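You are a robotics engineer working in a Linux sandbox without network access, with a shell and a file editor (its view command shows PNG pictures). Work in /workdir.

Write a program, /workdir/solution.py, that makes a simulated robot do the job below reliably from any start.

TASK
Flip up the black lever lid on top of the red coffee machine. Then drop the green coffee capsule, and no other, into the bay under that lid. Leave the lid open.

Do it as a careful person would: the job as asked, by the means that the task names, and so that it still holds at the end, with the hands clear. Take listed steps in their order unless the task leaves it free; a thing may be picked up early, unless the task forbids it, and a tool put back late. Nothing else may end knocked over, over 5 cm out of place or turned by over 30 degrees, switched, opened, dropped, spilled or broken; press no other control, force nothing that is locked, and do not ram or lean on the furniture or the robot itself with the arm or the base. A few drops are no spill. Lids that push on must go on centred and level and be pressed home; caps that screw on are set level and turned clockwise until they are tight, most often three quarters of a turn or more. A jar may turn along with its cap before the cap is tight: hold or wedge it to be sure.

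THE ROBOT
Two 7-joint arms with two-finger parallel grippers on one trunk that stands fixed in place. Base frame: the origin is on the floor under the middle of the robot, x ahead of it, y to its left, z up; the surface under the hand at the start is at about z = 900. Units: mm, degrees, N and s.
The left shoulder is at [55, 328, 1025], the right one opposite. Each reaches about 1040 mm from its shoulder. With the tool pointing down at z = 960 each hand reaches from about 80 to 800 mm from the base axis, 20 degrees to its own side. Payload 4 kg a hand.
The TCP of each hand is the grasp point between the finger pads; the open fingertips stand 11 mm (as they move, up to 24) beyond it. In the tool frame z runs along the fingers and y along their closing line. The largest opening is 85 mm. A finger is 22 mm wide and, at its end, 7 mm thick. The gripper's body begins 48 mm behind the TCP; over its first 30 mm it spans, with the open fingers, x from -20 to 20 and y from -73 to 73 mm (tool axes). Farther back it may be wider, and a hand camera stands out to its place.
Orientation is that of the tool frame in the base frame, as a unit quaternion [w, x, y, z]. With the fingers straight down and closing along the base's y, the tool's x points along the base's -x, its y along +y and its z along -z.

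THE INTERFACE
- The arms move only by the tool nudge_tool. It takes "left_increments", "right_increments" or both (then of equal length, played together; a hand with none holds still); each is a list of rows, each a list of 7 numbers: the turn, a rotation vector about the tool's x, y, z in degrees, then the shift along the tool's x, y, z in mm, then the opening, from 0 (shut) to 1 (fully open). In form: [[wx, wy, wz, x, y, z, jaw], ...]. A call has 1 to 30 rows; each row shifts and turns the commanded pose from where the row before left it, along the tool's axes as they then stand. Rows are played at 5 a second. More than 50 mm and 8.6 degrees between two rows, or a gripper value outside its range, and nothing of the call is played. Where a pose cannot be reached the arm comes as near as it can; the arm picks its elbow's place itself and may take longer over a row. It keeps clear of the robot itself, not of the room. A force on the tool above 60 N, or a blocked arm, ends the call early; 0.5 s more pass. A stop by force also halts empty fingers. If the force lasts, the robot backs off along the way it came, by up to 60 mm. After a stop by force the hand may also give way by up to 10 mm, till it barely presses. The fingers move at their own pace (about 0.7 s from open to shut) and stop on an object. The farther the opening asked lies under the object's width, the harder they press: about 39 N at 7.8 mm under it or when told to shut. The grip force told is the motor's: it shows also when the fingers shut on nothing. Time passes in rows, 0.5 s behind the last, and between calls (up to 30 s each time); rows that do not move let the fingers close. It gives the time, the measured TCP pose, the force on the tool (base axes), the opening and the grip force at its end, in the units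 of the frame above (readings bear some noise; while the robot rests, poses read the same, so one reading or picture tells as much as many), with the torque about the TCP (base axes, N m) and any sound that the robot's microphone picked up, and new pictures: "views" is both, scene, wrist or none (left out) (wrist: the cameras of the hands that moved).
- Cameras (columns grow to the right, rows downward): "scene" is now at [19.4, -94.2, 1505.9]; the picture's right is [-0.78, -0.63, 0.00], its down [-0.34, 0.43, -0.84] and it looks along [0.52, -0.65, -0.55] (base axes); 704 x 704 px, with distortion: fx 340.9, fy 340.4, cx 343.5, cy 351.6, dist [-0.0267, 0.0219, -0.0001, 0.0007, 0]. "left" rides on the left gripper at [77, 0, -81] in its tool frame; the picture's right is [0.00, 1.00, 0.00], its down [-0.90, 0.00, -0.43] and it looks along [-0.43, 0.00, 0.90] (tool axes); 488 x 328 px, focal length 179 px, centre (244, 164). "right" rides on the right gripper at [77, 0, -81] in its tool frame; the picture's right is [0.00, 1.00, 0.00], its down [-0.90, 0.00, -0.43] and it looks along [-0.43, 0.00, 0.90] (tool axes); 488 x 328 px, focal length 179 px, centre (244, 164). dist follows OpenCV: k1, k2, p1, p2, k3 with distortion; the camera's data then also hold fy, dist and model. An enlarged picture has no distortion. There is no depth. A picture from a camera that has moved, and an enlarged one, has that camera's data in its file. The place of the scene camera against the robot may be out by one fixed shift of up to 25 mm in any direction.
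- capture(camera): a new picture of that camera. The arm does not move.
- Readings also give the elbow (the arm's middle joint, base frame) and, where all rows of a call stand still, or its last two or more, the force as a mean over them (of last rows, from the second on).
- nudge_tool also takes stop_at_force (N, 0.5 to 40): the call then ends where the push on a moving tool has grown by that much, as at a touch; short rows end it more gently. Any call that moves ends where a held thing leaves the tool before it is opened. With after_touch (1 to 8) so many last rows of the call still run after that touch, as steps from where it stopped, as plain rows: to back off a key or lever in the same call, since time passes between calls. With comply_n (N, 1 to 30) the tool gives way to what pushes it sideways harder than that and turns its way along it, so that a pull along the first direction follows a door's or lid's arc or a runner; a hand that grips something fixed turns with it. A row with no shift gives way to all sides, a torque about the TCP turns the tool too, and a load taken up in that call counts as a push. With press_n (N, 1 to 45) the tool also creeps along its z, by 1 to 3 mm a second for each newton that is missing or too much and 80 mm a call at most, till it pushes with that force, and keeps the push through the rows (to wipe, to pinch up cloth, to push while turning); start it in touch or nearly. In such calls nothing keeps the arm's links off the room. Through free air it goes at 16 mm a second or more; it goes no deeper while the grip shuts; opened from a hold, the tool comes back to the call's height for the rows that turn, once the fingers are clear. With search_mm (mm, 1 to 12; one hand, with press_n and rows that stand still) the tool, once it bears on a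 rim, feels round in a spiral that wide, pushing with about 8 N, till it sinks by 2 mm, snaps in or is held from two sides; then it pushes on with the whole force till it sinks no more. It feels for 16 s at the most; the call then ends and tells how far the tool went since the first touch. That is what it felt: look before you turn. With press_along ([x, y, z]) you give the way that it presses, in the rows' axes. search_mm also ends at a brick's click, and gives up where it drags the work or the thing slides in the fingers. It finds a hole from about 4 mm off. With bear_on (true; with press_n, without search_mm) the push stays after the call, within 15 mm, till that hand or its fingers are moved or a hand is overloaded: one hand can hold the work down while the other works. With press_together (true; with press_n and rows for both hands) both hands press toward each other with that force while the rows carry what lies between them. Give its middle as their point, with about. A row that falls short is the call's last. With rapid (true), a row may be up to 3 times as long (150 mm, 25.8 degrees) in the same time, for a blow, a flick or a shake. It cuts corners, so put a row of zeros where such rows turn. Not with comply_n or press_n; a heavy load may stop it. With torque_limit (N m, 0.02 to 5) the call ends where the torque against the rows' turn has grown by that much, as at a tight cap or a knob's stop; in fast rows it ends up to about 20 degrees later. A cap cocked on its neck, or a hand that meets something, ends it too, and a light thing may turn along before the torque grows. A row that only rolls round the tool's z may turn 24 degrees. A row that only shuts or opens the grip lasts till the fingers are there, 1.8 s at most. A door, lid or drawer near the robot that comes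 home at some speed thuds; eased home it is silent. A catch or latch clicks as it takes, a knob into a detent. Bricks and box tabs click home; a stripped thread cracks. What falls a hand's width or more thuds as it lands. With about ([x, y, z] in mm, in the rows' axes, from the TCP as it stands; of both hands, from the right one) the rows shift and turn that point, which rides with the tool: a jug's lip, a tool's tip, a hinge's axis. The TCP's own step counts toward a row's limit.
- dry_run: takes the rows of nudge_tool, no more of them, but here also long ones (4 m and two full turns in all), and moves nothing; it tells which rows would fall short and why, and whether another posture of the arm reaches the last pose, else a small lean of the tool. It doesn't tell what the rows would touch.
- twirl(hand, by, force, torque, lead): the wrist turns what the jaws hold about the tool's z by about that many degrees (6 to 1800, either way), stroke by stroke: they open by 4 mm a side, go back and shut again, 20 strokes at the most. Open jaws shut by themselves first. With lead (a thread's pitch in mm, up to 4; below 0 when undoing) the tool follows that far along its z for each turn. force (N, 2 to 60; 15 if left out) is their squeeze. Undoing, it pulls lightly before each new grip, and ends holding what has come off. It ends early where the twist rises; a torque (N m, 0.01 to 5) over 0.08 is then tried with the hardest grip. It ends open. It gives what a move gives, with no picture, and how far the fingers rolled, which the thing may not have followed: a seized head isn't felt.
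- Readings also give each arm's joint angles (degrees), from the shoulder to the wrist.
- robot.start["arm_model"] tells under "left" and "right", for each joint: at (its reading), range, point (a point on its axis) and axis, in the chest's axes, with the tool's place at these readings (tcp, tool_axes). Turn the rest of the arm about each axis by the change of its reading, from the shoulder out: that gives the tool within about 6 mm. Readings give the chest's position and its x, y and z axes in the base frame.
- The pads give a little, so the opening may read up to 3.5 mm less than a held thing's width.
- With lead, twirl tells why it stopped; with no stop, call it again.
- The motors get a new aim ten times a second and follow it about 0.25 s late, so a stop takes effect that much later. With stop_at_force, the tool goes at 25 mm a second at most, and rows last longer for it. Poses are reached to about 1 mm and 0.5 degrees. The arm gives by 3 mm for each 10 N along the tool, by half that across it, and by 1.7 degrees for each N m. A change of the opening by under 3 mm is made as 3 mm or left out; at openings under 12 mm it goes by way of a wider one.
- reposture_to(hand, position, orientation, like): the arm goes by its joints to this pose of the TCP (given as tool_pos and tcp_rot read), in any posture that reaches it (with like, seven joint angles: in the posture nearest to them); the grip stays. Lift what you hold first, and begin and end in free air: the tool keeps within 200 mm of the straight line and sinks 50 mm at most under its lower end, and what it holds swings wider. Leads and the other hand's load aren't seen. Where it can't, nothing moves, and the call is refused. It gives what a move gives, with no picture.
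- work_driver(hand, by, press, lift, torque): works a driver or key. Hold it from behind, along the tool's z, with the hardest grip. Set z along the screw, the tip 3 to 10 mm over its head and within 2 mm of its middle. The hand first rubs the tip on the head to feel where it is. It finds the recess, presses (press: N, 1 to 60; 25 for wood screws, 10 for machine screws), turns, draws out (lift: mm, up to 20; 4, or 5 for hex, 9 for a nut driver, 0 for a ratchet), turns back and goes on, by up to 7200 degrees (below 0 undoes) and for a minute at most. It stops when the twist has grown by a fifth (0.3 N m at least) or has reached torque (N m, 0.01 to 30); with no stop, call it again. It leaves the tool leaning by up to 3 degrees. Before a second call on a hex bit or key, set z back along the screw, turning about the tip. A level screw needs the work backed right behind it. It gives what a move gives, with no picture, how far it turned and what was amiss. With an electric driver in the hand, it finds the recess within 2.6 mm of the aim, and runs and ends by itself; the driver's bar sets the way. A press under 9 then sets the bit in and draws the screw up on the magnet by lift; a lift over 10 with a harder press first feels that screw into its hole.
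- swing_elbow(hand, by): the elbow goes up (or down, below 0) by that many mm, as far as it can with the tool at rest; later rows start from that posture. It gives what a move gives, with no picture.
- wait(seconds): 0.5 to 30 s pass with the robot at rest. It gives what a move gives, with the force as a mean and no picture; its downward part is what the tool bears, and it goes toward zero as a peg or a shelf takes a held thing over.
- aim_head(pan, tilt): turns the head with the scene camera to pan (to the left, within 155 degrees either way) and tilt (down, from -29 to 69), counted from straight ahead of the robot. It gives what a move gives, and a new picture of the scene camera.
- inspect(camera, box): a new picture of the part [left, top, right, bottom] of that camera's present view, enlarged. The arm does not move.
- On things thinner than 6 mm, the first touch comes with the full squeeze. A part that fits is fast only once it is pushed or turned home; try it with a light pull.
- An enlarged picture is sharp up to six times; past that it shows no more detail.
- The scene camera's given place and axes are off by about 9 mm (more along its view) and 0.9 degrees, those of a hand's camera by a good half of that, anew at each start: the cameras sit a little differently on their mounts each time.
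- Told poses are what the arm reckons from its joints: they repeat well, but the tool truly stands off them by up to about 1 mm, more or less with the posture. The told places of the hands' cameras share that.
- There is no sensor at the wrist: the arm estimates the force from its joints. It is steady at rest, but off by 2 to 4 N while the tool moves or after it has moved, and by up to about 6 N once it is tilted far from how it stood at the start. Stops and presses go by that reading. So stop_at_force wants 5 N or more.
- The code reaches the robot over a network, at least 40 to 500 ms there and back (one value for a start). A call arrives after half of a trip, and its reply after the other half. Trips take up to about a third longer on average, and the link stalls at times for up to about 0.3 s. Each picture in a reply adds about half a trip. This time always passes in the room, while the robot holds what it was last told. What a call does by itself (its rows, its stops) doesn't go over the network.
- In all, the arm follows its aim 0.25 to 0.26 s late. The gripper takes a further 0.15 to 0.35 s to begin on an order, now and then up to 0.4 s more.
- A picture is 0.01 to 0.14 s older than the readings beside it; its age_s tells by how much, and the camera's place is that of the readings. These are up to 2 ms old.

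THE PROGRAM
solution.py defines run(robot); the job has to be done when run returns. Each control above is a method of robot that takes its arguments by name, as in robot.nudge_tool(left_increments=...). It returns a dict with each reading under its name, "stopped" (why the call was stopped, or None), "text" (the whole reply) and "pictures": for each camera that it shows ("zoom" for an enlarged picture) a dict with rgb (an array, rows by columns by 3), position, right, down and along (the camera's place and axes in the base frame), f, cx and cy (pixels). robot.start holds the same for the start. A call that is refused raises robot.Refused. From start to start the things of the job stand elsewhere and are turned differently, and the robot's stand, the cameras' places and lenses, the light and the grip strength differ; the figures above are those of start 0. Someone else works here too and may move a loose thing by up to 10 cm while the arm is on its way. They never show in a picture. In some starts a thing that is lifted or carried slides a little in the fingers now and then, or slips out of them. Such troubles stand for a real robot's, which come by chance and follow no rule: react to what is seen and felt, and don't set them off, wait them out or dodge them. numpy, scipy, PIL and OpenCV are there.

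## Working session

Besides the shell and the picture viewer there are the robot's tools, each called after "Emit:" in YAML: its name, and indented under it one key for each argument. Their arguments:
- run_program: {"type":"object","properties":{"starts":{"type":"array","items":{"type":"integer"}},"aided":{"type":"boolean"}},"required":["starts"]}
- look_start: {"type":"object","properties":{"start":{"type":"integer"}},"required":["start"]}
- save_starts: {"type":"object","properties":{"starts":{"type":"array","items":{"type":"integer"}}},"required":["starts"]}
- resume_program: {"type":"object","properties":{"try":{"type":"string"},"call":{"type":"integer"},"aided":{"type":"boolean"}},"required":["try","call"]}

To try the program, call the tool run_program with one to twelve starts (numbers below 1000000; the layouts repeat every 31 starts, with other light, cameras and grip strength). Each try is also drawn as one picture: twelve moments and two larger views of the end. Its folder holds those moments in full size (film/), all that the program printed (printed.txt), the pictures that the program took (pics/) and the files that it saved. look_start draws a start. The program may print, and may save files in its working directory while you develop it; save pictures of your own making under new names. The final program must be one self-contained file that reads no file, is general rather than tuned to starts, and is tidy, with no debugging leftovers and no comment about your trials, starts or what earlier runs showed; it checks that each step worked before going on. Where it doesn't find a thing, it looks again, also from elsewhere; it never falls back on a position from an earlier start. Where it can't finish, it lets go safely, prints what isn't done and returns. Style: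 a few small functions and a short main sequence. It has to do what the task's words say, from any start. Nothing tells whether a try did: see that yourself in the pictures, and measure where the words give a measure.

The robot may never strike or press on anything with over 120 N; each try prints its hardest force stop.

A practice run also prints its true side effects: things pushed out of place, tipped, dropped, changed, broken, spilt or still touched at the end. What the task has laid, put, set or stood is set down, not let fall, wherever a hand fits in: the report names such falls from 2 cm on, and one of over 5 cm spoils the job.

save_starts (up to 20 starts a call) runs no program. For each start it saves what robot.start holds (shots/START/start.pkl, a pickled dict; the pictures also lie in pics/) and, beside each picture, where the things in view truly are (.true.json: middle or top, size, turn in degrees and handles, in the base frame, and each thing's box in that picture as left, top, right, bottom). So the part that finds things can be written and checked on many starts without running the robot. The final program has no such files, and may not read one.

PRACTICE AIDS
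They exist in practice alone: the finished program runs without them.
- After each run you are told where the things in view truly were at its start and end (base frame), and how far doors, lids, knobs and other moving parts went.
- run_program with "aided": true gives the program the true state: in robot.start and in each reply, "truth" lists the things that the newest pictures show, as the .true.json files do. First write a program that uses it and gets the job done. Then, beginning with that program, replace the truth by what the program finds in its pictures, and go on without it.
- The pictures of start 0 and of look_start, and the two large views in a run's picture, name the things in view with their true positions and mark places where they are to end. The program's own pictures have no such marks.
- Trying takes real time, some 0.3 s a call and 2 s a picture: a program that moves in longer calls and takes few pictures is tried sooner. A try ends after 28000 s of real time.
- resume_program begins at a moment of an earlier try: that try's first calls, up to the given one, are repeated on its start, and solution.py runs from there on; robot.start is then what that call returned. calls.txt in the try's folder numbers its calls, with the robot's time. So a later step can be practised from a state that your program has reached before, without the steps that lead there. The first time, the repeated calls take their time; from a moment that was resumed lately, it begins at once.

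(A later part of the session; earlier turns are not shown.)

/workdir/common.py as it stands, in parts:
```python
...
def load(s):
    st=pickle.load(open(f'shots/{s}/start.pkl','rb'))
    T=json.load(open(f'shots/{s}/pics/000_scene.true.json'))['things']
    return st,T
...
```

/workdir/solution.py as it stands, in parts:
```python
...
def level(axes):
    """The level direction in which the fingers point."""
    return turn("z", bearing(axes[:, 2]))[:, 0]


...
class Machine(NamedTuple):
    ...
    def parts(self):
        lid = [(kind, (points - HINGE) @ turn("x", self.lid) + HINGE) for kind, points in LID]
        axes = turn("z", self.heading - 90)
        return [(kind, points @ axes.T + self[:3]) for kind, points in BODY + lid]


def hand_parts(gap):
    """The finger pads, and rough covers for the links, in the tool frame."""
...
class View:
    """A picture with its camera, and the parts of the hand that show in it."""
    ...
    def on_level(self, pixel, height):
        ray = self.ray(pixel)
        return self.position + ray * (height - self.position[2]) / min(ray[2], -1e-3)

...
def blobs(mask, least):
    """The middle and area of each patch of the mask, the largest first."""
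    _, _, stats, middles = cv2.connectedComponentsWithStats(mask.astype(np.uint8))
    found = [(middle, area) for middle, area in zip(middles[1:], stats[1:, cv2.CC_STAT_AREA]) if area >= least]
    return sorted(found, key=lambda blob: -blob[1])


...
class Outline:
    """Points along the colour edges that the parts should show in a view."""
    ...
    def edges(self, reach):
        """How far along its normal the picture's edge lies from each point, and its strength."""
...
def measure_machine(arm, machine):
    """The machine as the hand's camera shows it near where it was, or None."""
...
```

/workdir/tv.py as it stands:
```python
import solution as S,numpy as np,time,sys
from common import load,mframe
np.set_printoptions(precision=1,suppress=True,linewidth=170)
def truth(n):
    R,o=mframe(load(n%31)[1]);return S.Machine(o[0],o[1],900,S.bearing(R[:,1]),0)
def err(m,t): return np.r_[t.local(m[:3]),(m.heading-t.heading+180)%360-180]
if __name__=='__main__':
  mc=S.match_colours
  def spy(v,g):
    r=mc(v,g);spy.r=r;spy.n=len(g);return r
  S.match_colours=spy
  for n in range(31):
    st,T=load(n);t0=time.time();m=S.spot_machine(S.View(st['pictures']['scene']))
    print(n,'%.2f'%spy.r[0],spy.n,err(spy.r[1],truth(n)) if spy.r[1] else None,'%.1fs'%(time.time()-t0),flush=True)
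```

```bash
cd /workdir; cat > tv2.py <<'E'
from tv import *
import pickle
RUNS=['014_start3','014_start1','015_start20','015_start17','015_start4','015_start21','015_start12']
class A:
    def __init__(s): s.mount=np.zeros(6);s.play=5
    def view(s):
        e=s.e;return S.View(e['pic'],[(k,P@e['rot'].T+e['pos']) for k,P in S.hand_parts(e['g'])],s.mount)
if __name__=='__main__':
  fe=S.fit_edges;Q=[]
  def spy(*a):
    r=fe(*a);Q.append(round(r[0],2));return r
  S.fit_edges=spy
  rng=np.random.default_rng(int(sys.argv[1]));X=np.load('X.npy')
  for r,run in enumerate(RUNS):
    L={e['tag']:e for e in pickle.load(open(f'runs/{run}/log.pkl','rb'))};t=truth(int(run.split('start')[1]));a=A()
    m=t._replace(x=t.x+rng.uniform(-55,55),y=t.y+rng.uniform(-55,55),heading=t.heading+rng.uniform(-5,5));print(run,err(m,t),X[r,:6].round(1))
    for tag in sys.argv[2:]:
        a.e=L[tag];Q.clear();t0=time.time()
        if tag=='open': m=m._replace(lid=95)
        n=S.measure_machine(a,m)
        lid=[x['now'] for x in a.e['truth'] if x['name']=='capsule lid']
        print('  %-8s'%tag,Q,*((err(n,t),'lid %.1f'%n.lid,lid,a.mount) if n else ['FAIL']),'%.1fs'%(time.time()-t0),flush=True);m=n or m
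E
python tv2.py 0 far prepry pried open near done
```

```text
014_start3 [16.3 24.5  0.  -4.6] [-0.3 -2.2  7.1 -0.   0.4 -0.4]
  far      [np.float64(0.89), np.float64(0.9)] [-0.5  4.7  0.1  0.3] lid 0.1 [-0.0] [-0.5 -1.6  6.9  0.5  0.4 -0.4] 0.5s
  prepry   [np.float64(0.68), np.float64(0.75)] [0.3 0.5 0.4 0.5] lid -0.1 [-0.0] [ 0.  -2.2  7.   0.3  0.3 -0.6] 0.5s
  pried    [np.float64(0.78), np.float64(0.82)] [ 2.2 -1.7 -0.3  0.4] lid 5.7 [5.7] [-1.   0.2  5.1  0.3  0.3 -0.7] 0.4s
  open     [np.float64(0.91), np.float64(0.91)] [ 0.1  2.9 -0.5 -0. ] lid 93.9 [94.4] [ 0.  -1.4  7.   0.4  0.3 -0.5] 0.4s
  near     [np.float64(0.67), np.float64(0.71)] [0.3 3.  0.1 0.3] lid 94.8 [94.4] [ 0.8 -1.6  6.9  0.4  0.3 -0.5] 0.4s
  done     [np.float64(0.9), np.float64(0.9)] [ 0.7  2.2 -1.4 -0. ] lid 93.6 [94.4] [-0.4 -1.2  7.5  0.4  0.4 -0.5] 0.5s
014_start1 [ 44.  -45.6   0.    4.1] [-1.3  0.4  1.6  0.1  0.4  0.1]
  far      [np.float64(0.19), np.float64(0.3), np.float64(0.9), np.float64(0.9)] [-0.9  5.5 -0.3  0.2] lid 0.1 [-0.0] [-1.7  1.1  1.6  0.6  0.5 -0. ] 3.0s
  prepry   [np.float64(0.65), np.float64(0.64)] [ 5.8 -0.9 -0.5  5.1] lid -0.1 [-0.0] [-2.6  2.3  1.4  0.4  0.5 -0.1] 0.4s
  pried    [np.float64(0.82), np.float64(0.82)] [-0.6 -2.8 -0.1  0.6] lid 5.8 [5.8] [-4.6  1.6  0.7  0.3  0.4 -0.2] 0.5s
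  open     [np.float64(0.9), np.float64(0.9)] [-0.2  2.7 -1.4  0.3] lid 96.7 [95.0] [-1.5  1.2  1.7  0.4  0.5 -0. ] 0.6s
  near     [np.float64(0.79), np.float64(0.81)] [ 0.6  1.4 -0.3  0.3] lid 94.5 [95.0] [-0.9  0.7  1.1  0.2  0.4  0. ] 0.3s
  done     [np.float64(0.87), np.float64(0.89)] [-0.5  0.9 -0.6 -0.1] lid 94.2 [95.0] [-1.6  0.8  1.5  0.3  0.4  0.2] 0.3s
015_start20 [ 1.2 27.8  0.   0.4] [ 1.4 -2.1 -1.7  0.3  0.   0.2]
  far      [np.float64(0.9), np.float64(0.91)] [-0.7  4.1  0.1  0. ] lid 0.2 [-0.0] [ 1.3 -1.2 -1.9  0.9  0.1  0.3] 0.4s
  prepry   [np.float64(0.59), np.float64(0.62)] [ 6.  -1.8 -0.1  5.2] lid 0.1 [-0.0] [ 1.5 -0.3 -2.5  0.7 -0.1  0.3] 0.4s
  pried    [np.float64(0.75), np.float64(0.8)] [-1.7 -1.7  0.3  0.1] lid 5.8 [6.0] [-0.3 -1.8 -2.7  0.6  0.   0.1] 0.5s
  open     [np.float64(0.88), np.float64(0.9)] [-0.7  1.4 -1.   0.1] lid 57.8 [54.1] [ 1.7 -1.8 -1.4  0.7  0.   0.2] 0.4s
  near     [np.float64(0.83), np.float64(0.85)] [-2.9  0.3 -0.3  0.2] lid 57.5 [54.1] [ 0.2 -2.  -2.1  0.7 -0.2  0.4] 0.3s
  done     [np.float64(0.89), np.float64(0.86)] [-0.8 -0.1 -1.  -0.1] lid 65.1 [61.7] [ 1.3 -1.7 -1.6  0.6  0.   0.2] 0.4s
015_start17 [-54.1 -23.8   0.   -5. ] [-1.3  2.1  4.   0.4  0.2 -0.1]
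  far      [np.float64(0.21), np.float64(0.31), np.float64(0.9), np.float64(0.87)] [ 1.1  5.3 -0.4 -0.1] lid -0.1 [-0.0] [-2.1  3.1  3.6  1.1  0.6 -0.1] 2.8s
  prepry   [np.float64(0.66), np.float64(0.64)] [ 7.  -0.5  0.2  4.9] lid -0.2 [-0.0] [-2.6  4.1  3.9  0.9  0.6 -0.2] 0.4s
  pried    [np.float64(0.78), np.float64(0.82)] [ 1.3 -3.2 -0.4  0.1] lid 5.4 [5.7] [-4.6  3.8  2.8  0.4  0.5 -0.4] 0.5s
  open     [np.float64(0.88), np.float64(0.91)] [ 0.5  2.5 -2.  -0.1] lid 97.0 [95.0] [-1.7  3.   3.3  0.7  0.4 -0.2] 0.4s
  near     [np.float64(0.83), np.float64(0.83)] [ 0.6  1.1 -0.2  0. ] lid 95.5 [95.0] [-1.2  2.4  2.8  0.7  0.3 -0.1] 0.3s
  done     [np.float64(0.87), np.float64(0.87)] [ 0.2  1.5 -1.2 -0.4] lid 93.9 [95.0] [-1.6  2.6  4.5  0.6  0.3  0. ] 0.3s
015_start4 [28.9 57.8  0.   2.3] [-0.6 -0.9 -4.4  0.4  0.3  0.3]
  far      [np.float64(0.4), np.float64(0.39), np.float64(0.89), np.float64(0.91)] [-0.3  5.9 -0.4  0.2] lid -0.3 [-0.0] [-1.2  0.4 -4.5  1.1  0.5  0.2] 2.6s
  prepry   [np.float64(0.65), np.float64(0.62)] [ 5.6 -0.6  0.1  5.5] lid -0.5 [-0.0] [-0.6  0.6 -4.7  1.   0.6  0.1] 0.4s
  pried    [np.float64(0.75), np.float64(0.77)] [ 1.  -2.8 -0.8  0.2] lid 5.9 [5.9] [-2.4  1.5 -7.   0.8  0.5  0.1] 0.4s
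  open     [np.float64(0.9), np.float64(0.88)] [-0.5  2.7 -1.5  0.2] lid 94.8 [95.0] [-0.2  0.1 -4.3  0.8  0.3  0.2] 0.4s
  near     [np.float64(0.64), np.float64(0.67)] [ 0.3  0.6 -0.2  0.6] lid 94.6 [95.0] [-1.  -0.  -4.7  0.6  0.4  0.1] 0.4s
  done     [np.float64(0.89), np.float64(0.89)] [-0.3  0.8 -1.3  0. ] lid 94.0 [95.0] [-0.7 -0.5 -4.6  0.7  0.4  0.3] 0.4s
015_start21 [-14.3 -51.6   0.    0.4] [ 3.2 -1.6 -0.4 -0.4 -0.1  0.4]
  far      [np.float64(0.87), np.float64(0.89)] [-0.1  3.3  0.2  0.5] lid 0.1 [-0.0] [ 2.9 -1.2 -0.8 -0.1  0.   0.3] 0.3s
  prepry   [np.float64(0.68), np.float64(0.76)] [ 2.  -0.7 -0.   1. ] lid -0.3 [-0.0] [ 2.5 -0.3 -0.8 -0.3 -0.   0.1] 0.4s
  pried    [np.float64(0.82), np.float64(0.81)] [-0.7  0.   0.7  0.6] lid 7.7 [7.3] [ 3.5 -2.1  0.7 -0.4 -0.   0.1] 0.4s
  open     [np.float64(0.9), np.float64(0.9)] [-0.2  1.3  0.3  0.4] lid 94.6 [94.9] [ 3.2 -1.7 -0.6 -0.3 -0.   0.3] 0.3s
  near     [np.float64(0.69), np.float64(0.68)] [-2.3  0.8 -0.   0.5] lid 94.8 [94.9] [ 1.5 -1.3 -0.4 -0.2 -0.1  0.3] 0.3s
  done     [np.float64(0.91), np.float64(0.89)] [-0.4  0.6  0.3  0.1] lid 94.1 [94.9] [ 2.9 -1.5 -0.6 -0.3  0.   0.5] 0.4s
015_start12 [ 16.6 -16.8   0.   -4.7] [ 4.1 -2.4 -3.6 -0.6 -0.1  0.3]
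  far      [np.float64(0.88), np.float64(0.89)] [-2.3  5.  -0.1 -0.2] lid -0.1 [-0.0] [ 3.9 -1.5 -4.  -0.1 -0.   0.3] 0.4s
  prepry   [np.float64(0.76), np.float64(0.8)] [-0.1 -1.  -0.   0.5] lid -0.2 [-0.0] [ 4.4 -1.2 -4.3 -0.4 -0.2  0.1] 0.4s
  pried    [np.float64(0.7), np.float64(0.71)] [-2.1 -0.7 -0.3 -0.2] lid 5.7 [6.1] [ 3.5 -1.1 -5.5 -0.4 -0.3  0.2] 0.3s
  open     [np.float64(0.92), np.float64(0.92)] [-1.5  2.1 -0.9 -0.1] lid 95.4 [95.0] [ 4.6 -2.2 -3.5 -0.4 -0.2  0.2] 0.3s
  near     [np.float64(0.64), np.float64(0.66)] [-0.4  1.1  0.   0.5] lid 94.7 [95.0] [ 4.6 -2.3 -3.6 -0.5 -0.1  0.2] 0.3s
  done     [np.float64(0.9), np.float64(0.91)] [-1.5  0.4 -1.2 -0.2] lid 94.1 [95.0] [ 3.8 -1.9 -3.2 -0.5 -0.   0.3] 0.4s
```

```bash
cd /workdir; cat > tv3.py <<'E'
from tv2 import *
import cv2
def show(view,parts,box,k,reach=5):
    o=S.Outline(view,parts);off,st=o.edges(reach);x0,y0,x1,y1=box
    im=cv2.resize((255*(view.picture['rgb'][y0:y1,x0:x1,::-1]/255.)**0.6).astype(np.uint8),None,fx=k,fy=k,interpolation=cv2.INTER_CUBIC)
    f=lambda p:tuple(np.round(((p-[x0,y0]+0.5)*k-0.5)*16).astype(int))
    for p,n,d,s in zip(o.pixels,o.normals,off,st):
        cv2.circle(im,f(p),20,(0,255,0) if s>3 else(255,0,0),-1,cv2.LINE_AA,4)
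        if s>3: cv2.line(im,f(p),f(p+n*d),(0,255,255),1,cv2.LINE_AA,4)
    return im
if __name__=='__main__':
  X=np.load('X.npy');ims=[]
  for r in(1,5):
    run=RUNS[r];L={e['tag']:e for e in pickle.load(open(f'runs/{run}/log.pkl','rb'))};t=truth(int(run.split('start')[1]));a=A();a.mount=X[r,:6]
    row=[]
    for tag,box in(('far',(190,30,350,210)),('prepry',(90,100,350,280))):
        a.e=L[tag];v=a.view();row.append(show(v,t.parts()+v.hand,box,4.5))
    ims.append(np.hstack(row))
  cv2.imwrite('m.png',np.vstack(ims))
E
python tv3.py
```

```text
(no output)
```

View /workdir/m.png

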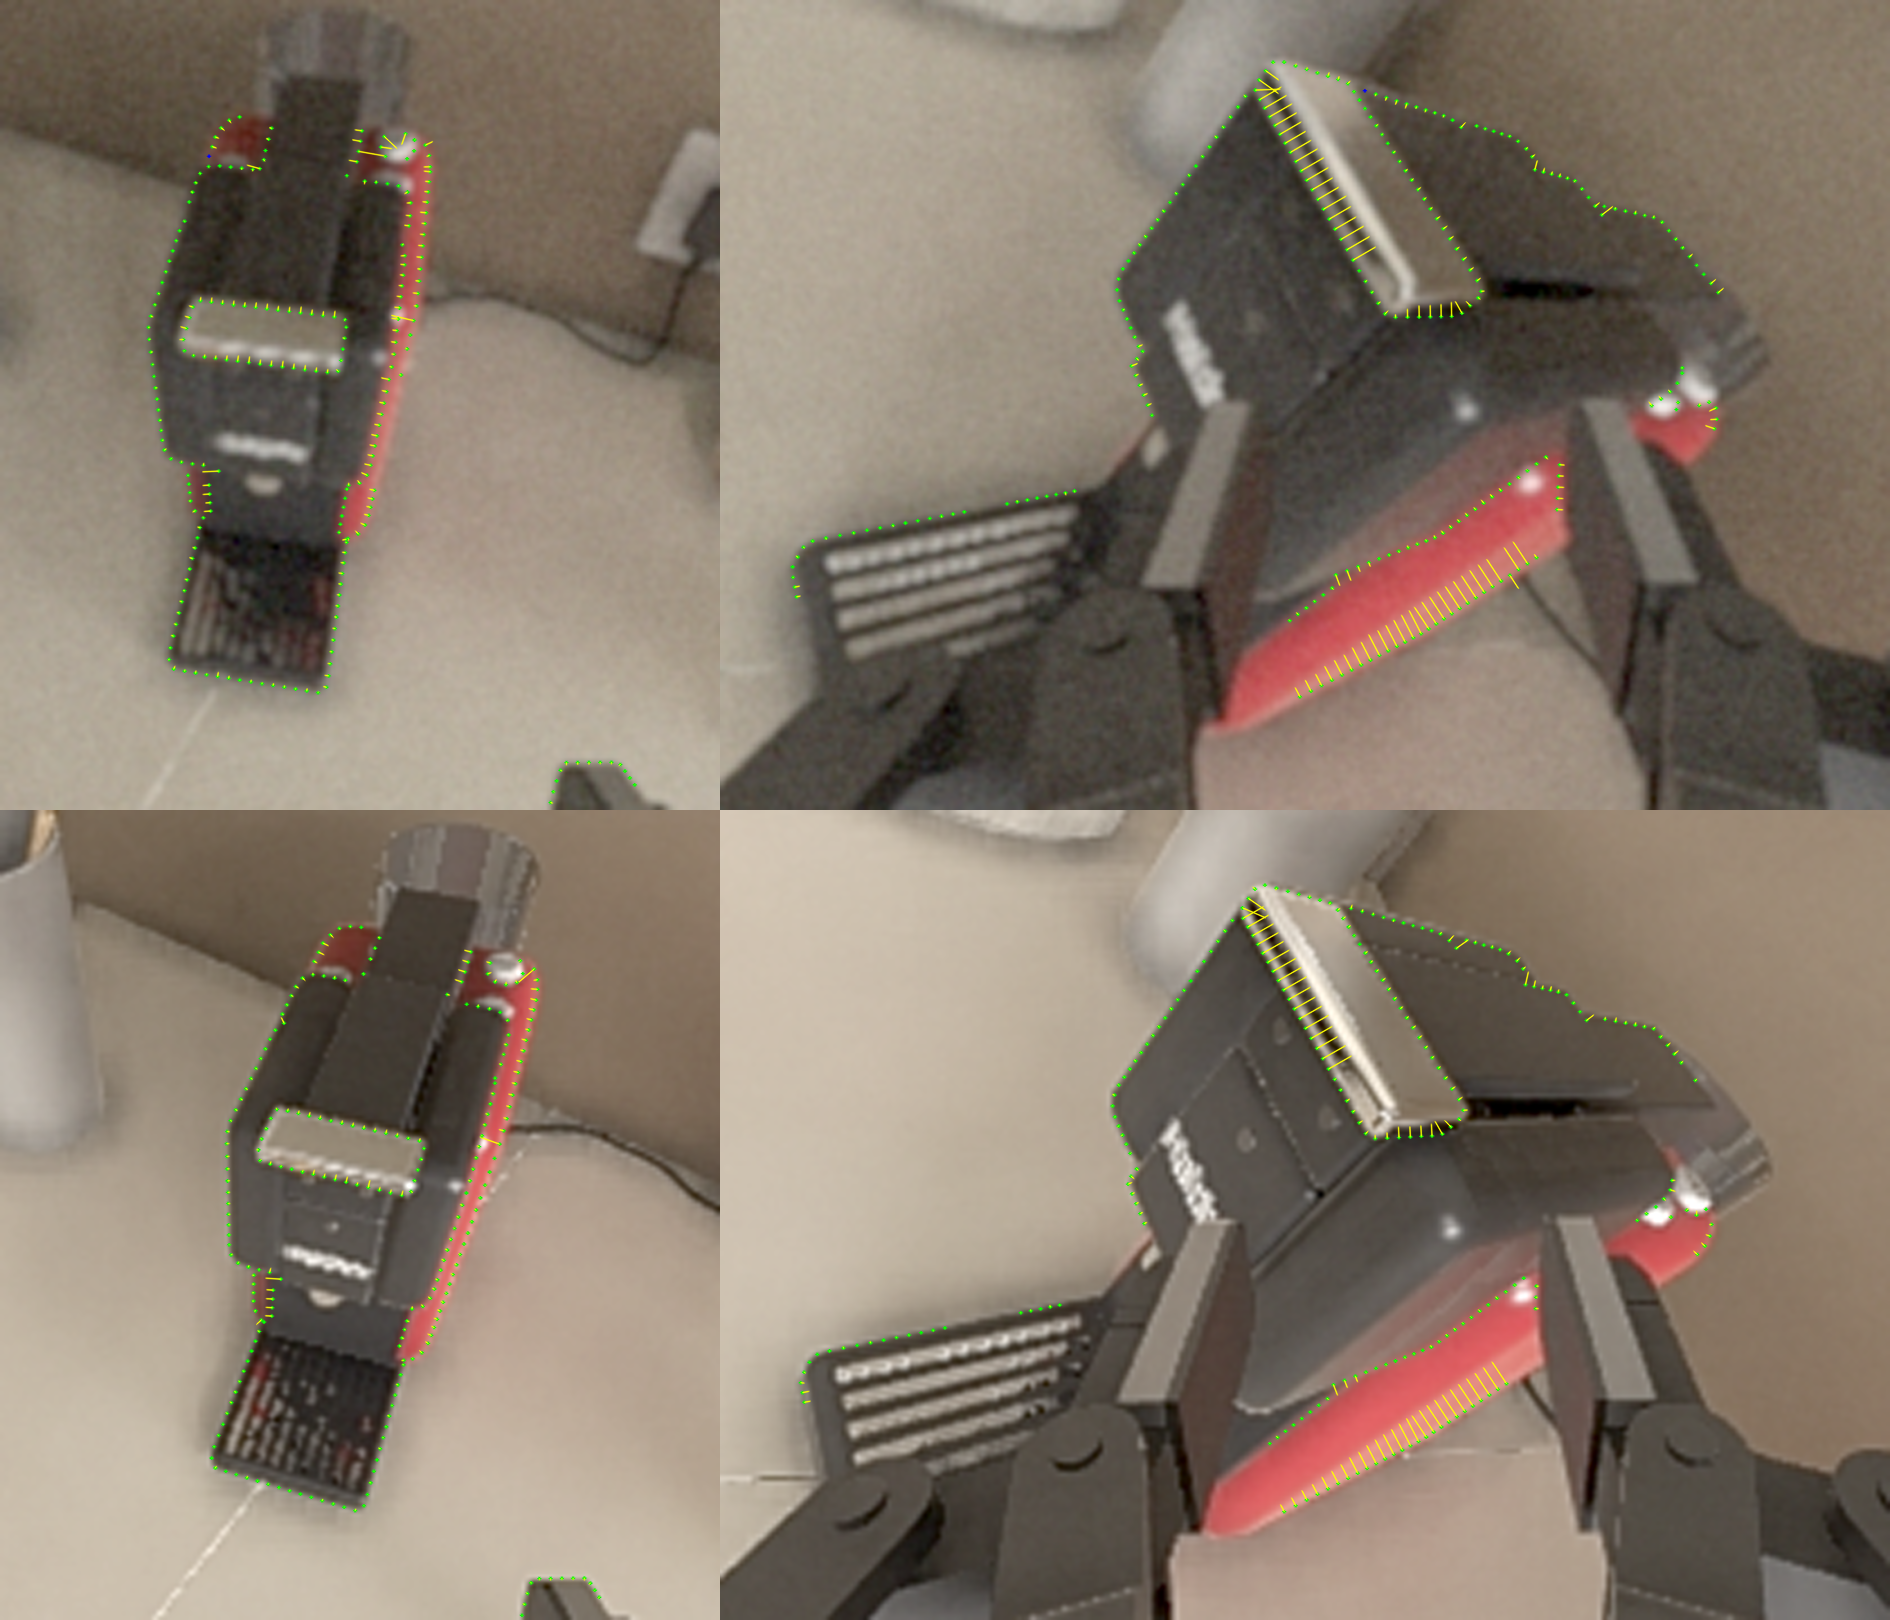

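```bash
cd /workdir; sed -i 's/Q.append(round(r\[0\],2))/Q.append(round(float(r[0]),2))/' tv2.py; python tv2.py 1 far look lookz | grep -v far
```

```text
014_start3 [-45.2 -20.2   0.   -3.6] [-0.3 -2.2  7.1 -0.   0.4 -0.4]
  look     [0.89, 0.89] [ 0.2  1.4 -0.   0.1] lid -0.2 [-0.0] [ 0.3 -1.8  6.8  0.2  0.2 -0.5] 0.4s
  lookz    [0.91, 0.91] [ 0.4  1.4 -0.2  0.2] lid -0.1 [-0.0] [ 0.2 -1.6  7.4  0.2  0.3 -0.6] 0.5s
014_start1 [-43.4  31.3   0.   -0.8] [-1.3  0.4  1.6  0.1  0.4  0.1]
  look     [0.9, 0.88] [-0.1  1.  -0.8 -0. ] lid 0.2 [-0.0] [-2.1  0.1  1.8  0.1  0.6  0.2] 0.4s
  lookz    [0.9, 0.9] [ 0.1  0.2 -0.5  0. ] lid 0.6 [-0.0] [-1.8 -0.3  1.4 -0.1  0.5  0.2] 0.5s
015_start20 [37.1  4.5  0.   0.5] [ 1.4 -2.1 -1.7  0.3  0.   0.2]
  look     [0.92, 0.91] [-0.7  0.5 -0.5 -0.1] lid 0.0 [-0.0] [ 1.6 -2.6 -1.5  0.4 -0.   0.3] 0.4s
  lookz    [0.91, 0.91] [-0.4 -0.1 -0.2  0.1] lid 0.2 [-0.0] [ 1.8 -2.6 -1.5  0.4 -0.1  0.2] 0.3s
015_start17 [ 44.9 -38.2   0.    0.4] [-1.3  2.1  4.   0.4  0.2 -0.1]
  look     [0.9, 0.91] [ 1.1  1.6 -1.9 -0.3] lid -0.1 [-0.0] [-1.9  2.1  3.9  0.5  0.5 -0.1] 0.3s
  lookz    [0.88, 0.88] [ 1.1  0.7 -1.6 -0.4] lid 0.0 [-0.0] [-1.9  2.2  3.7  0.5  0.5 -0. ] 0.4s
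015_start4 [-20.3 -30.7   0.   -2. ] [-0.6 -0.9 -4.4  0.4  0.3  0.3]
  look     [0.92, 0.91] [-0.2  1.3 -1.7  0.1] lid -0.2 [-0.0] [-0.9 -0.9 -4.8  0.6  0.3  0.2] 0.3s
  lookz    [0.89, 0.9] [-0.3 -0.2 -0.8  0.3] lid 0.4 [-0.0] [-0.6 -1.3 -4.5  0.4  0.2  0.2] 0.4s
015_start21 [36.6 17.5  0.  -1. ] [ 3.2 -1.6 -0.4 -0.4 -0.1  0.4]
  look     [0.92, 0.9] [ 0.2 -0.5  0.6  0.2] lid 0.2 [-0.0] [ 3.2 -1.9 -1.  -0.5 -0.1  0.4] 0.4s
  lookz    [0.91, 0.9] [ 0.5 -0.6  0.8  0.3] lid 0.2 [-0.0] [ 3.4 -2.  -0.9 -0.5 -0.1  0.4] 0.5s
015_start12 [ 37.  -19.5   0.    2.5] [ 4.1 -2.4 -3.6 -0.6 -0.1  0.3]
  look     [0.9, 0.89] [-1.6  0.  -0.2  0. ] lid 0.2 [-0.0] [ 3.7 -3.1 -3.5 -0.7 -0.1  0.2] 0.4s
  lookz    [0.9, 0.91] [-1.5 -0.5 -0.3  0. ] lid 0.5 [-0.0] [ 4.  -3.3 -3.7 -0.8 -0.2  0.3] 0.4s
```

```bash
cd /workdir; cat > tv4.py <<'E'
from tv2 import *
X=np.load('X.npy')
def green(v,k=1.2):
    r,g,b=np.moveaxis(v.rgb,2,0);return (g>k*np.maximum(r,b)+3)
print('scene')
for n in range(31):
    st,T=load(n);v=S.View(st['pictures']['scene']);c=[t['centre'] for t in T if t['name']=='coffee capsule' and t['foot_top_z'][0]<903];o=[]
    for px,ar in S.blobs(green(v),8):
        p=v.on_level(px,911);d=(p-v.position);dep=d@v.axes[:,2];exp=np.pi*(16*v.lens[0,0]/dep)**2*np.linalg.norm(d)/dep
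        o.append('%s %.2f(%d)'%((p-c[0])[:2] if c else p[:2],ar/exp,ar))
    print(n,*o)
for r,run in enumerate(RUNS):
    print(run);t=truth(int(run.split('start')[1]));a=A();a.mount=X[r,:6]
    for e in pickle.load(open(f'runs/{run}/log.pkl','rb')):
        if e['tag'] not in('far','search','hover','pregrasp','grasp','gripped','near','above','done'): continue
        a.e=e;v=a.view();c=[x['centre'] for x in e['truth'] if x['name']=='coffee capsule' and not 915<x['centre'][2]<920]
        if not c: continue
        c=np.array(c[0]);o=[]
        for px,ar in S.blobs(green(v),8):
            p=v.on_level(px,c[2]-2);d=(p-v.position);dep=d@v.axes[:,2];exp=np.pi*(16*v.lens[0,0]/dep)**2*np.linalg.norm(d)/dep
            ah=S.level(e['rot']);o.append('%s %.2f(%d)'%(np.array([(p-c)@ah,(p-c)@np.cross(ah,S.UP)]),ar/exp,ar))
        print('  ',e['tag'],*o,'tool',(c-e['pos'])@e['rot'] if e['tag'] in('gripped','near','above') else '')
E
python tv4.py
```

```text
scene
0
1 [15.7 22.5] 0.53(112)
2 [19.3  5.3] 0.64(82)
3 [7.5 9.6] 0.82(114)
4 [16.4 15.2] 0.87(179)
5 [ -0.6 -22.4] 0.91(121)
6 [-237.2 -682.5] 0.18(22)
7 [ 21.5 -13.1] 0.88(145)
8 [-18.9   0.2] 0.92(158)
9 [ 8.4 22.2] 0.92(129)
10 [ 17.7 -11.9] 0.81(69)
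11 [ 6.2 -3.6] 0.91(114)
12 [ 19.3 -18.1] 0.76(99) [ -61.7 -804.6] 0.41(38)
13 [-17.3  -2.7] 0.81(112)
14 [22.  -1.4] 0.78(136)
15
16 [  6.4 -23.6] 0.87(147)
17
18 [ 2.6 -1.7] 0.95(131)
19 [-22.4 -12.5] 0.83(176)
20 [11.9  9.7] 0.89(110) [ 739.3 -230.2] 0.59(64) [ 793.  -323.6] 0.18(23)
21 [13.  -6.6] 0.85(141)
22 [16.3  1.9] 0.81(122)
23 [ 11.8 -31.1] 0.70(62)
24 [10.8 -2.4] 0.88(94)
25 [-695.3 -580.9] 0.80(83) [-807.1 -547.7] 0.42(55)
26 [ 4.  -1.7] 0.66(84)
27 [  3.4 -20.2] 0.89(134)
28 [-0.5  4.7] 0.80(90) [-365.8 -810.2] 0.67(68) [-504.6 -912.5] 0.06(8)
29 [ 15.3 -12.8] 0.88(121)
30 [10.  -8.2] 0.69(73) [-196.8 -829.2] 0.21(20)
014_start3
   far [-2.3 -2.8] 0.95(236) tool 
   hover [-1.6  0.6] 0.78(206) tool 
   pregrasp [-3.4  0.1] 0.91(688) tool 
   grasp [-2.2  0.5] 0.80(1447) tool 
   gripped [-2.   0.3] 0.82(1475) tool [-15.5  -0.7  18.3]
   near [-1.1  0.3] 0.83(1481) tool [-17.3  -1.5  18.2]
   above [-2.8  1. ] 1.06(1944) tool [-15.7  -0.9  18.5]
   done [-1.3  2.7] 0.90(446) tool 
014_start1
   far tool 
   hover [-1.8 -0.5] 0.73(188) tool 
   pregrasp [-3.1 -0.7] 0.82(583) tool 
   grasp [-1.7 -0.2] 0.70(1131) [-16.4  -2.3] 0.02(31) tool 
   gripped [-1.4 -0.3] 0.74(1225) [-16.5  -1.5] 0.01(18) tool [-14.1   0.1  18. ]
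   near [ 0.6 -0.6] 0.70(1131) [-15.  -0.] 0.04(74) tool [-17.2   0.5  17.4]
   above [-3.7  1. ] 1.12(1878) tool [-17.3   0.2  18.1]
   done [2.1 1.7] 0.86(383) [-14.9 -10.7] 0.02(11) tool 
015_start20
   far [-2.1 -2.1] 0.91(203) tool 
   hover [-2.7 -0.5] 0.79(204) tool 
   pregrasp [-3.7 -0.6] 0.89(618) tool 
   grasp [-2.7 -0.5] 0.84(1312) tool 
   gripped [-2.2 -0.6] 0.85(1343) tool [-15.2   1.3  17.5]
   near [-2.3  0.4] 0.93(1483) tool [-14.7  -0.   18.1]
   above [-3.5 -0.4] 1.13(1838) tool [-16.2   0.5  17.5]
   done [-1.6  0.8] 1.01(449) tool 
015_start17
   far [ 0.8 -4.8] 0.78(201) tool 
   hover [ 0.1 -0.4] 0.64(167) tool 
   pregrasp [-2.  -0.7] 0.78(563) tool 
   grasp [-0.5 -0.4] 0.62(1064) [-15.8  -2.9] 0.01(22) [  2.9 -15.2] 0.01(19) tool 
   gripped [-0.7 -1. ] 0.66(1133) [-16.3  -2. ] 0.02(31) tool [-13.4   0.7  18.4]
   near [-0.3  0.2] 0.62(1026) [-15.6   0.6] 0.03(68) [ 4.2 15.2] 0.01(10) tool [-15.9  -0.1  19.6]
   above [-3.4  1.1] 1.01(1674) [-12.3  17.7] 0.01(15) tool [-18.4  -0.4  21. ]
   done [5.5 2.4] 0.57(265) tool 
015_start4
   far tool 
   hover [-1.5 -0.1] 0.75(185) tool 
   pregrasp [-2.8  0.7] 0.86(581) tool 
   grasp [-0.5  0.6] 0.71(1042) tool 
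   gripped [-0.4  0.8] 0.71(1047) tool [-15.1   0.1  18.5]
   near [ 0.7 -1.5] 0.76(1125) [-16.3   0.6] 0.03(51) tool [-14.9   0.3  17.3]
   above [-2.2 -0.7] 1.14(1743) tool [-16.2   0.7  17.7]
   done [-0.   1.2] 1.06(457) tool 
015_start21
   far tool 
   hover [-1.6  0.2] 0.73(183) tool 
   pregrasp [-3.3  0.6] 0.81(560) tool 
   grasp [-1.5  0.7] 0.69(1084) [-14.5   3.2] 0.03(61) [ -3.9 -14.9] 0.01(14) tool 
   gripped [-0.7  0.4] 0.68(1086) [-13.    4.9] 0.05(83) [ -4.  -14.9] 0.01(24) tool [-15.6   0.1  16.8]
   near [-0.5  0. ] 0.67(1065) [-15.3   2.3] 0.06(109) [ -2.3 -14.6] 0.01(23) [-6.4 15.1] 0.00(8) tool [-15.7  -0.4  17.4]
   above [-3.8  0.2] 1.05(1712) tool [-16.9  -0.2  17.9]
   done [2.3 2. ] 0.85(379) tool 
015_start12
   far tool 
   hover [-0.7  0.5] 0.65(159) tool 
   pregrasp [-2.6  1. ] 0.79(532) tool 
   grasp [-0.4  0.6] 0.67(990) tool 
   gripped [-0.5  0.2] 0.66(979) tool [-15.2   0.2  18.3]
   near [ 0.6 -1.3] 0.71(1030) [-15.6   4.2] 0.03(44) [ 6.3 13. ] 0.01(8) tool [-15.9   0.5  18.3]
   above [-3.2 -1. ] 1.03(1566) tool [-16.4   0.7  19.4]
   done [-1.6  1.3] 1.11(512) tool 
```

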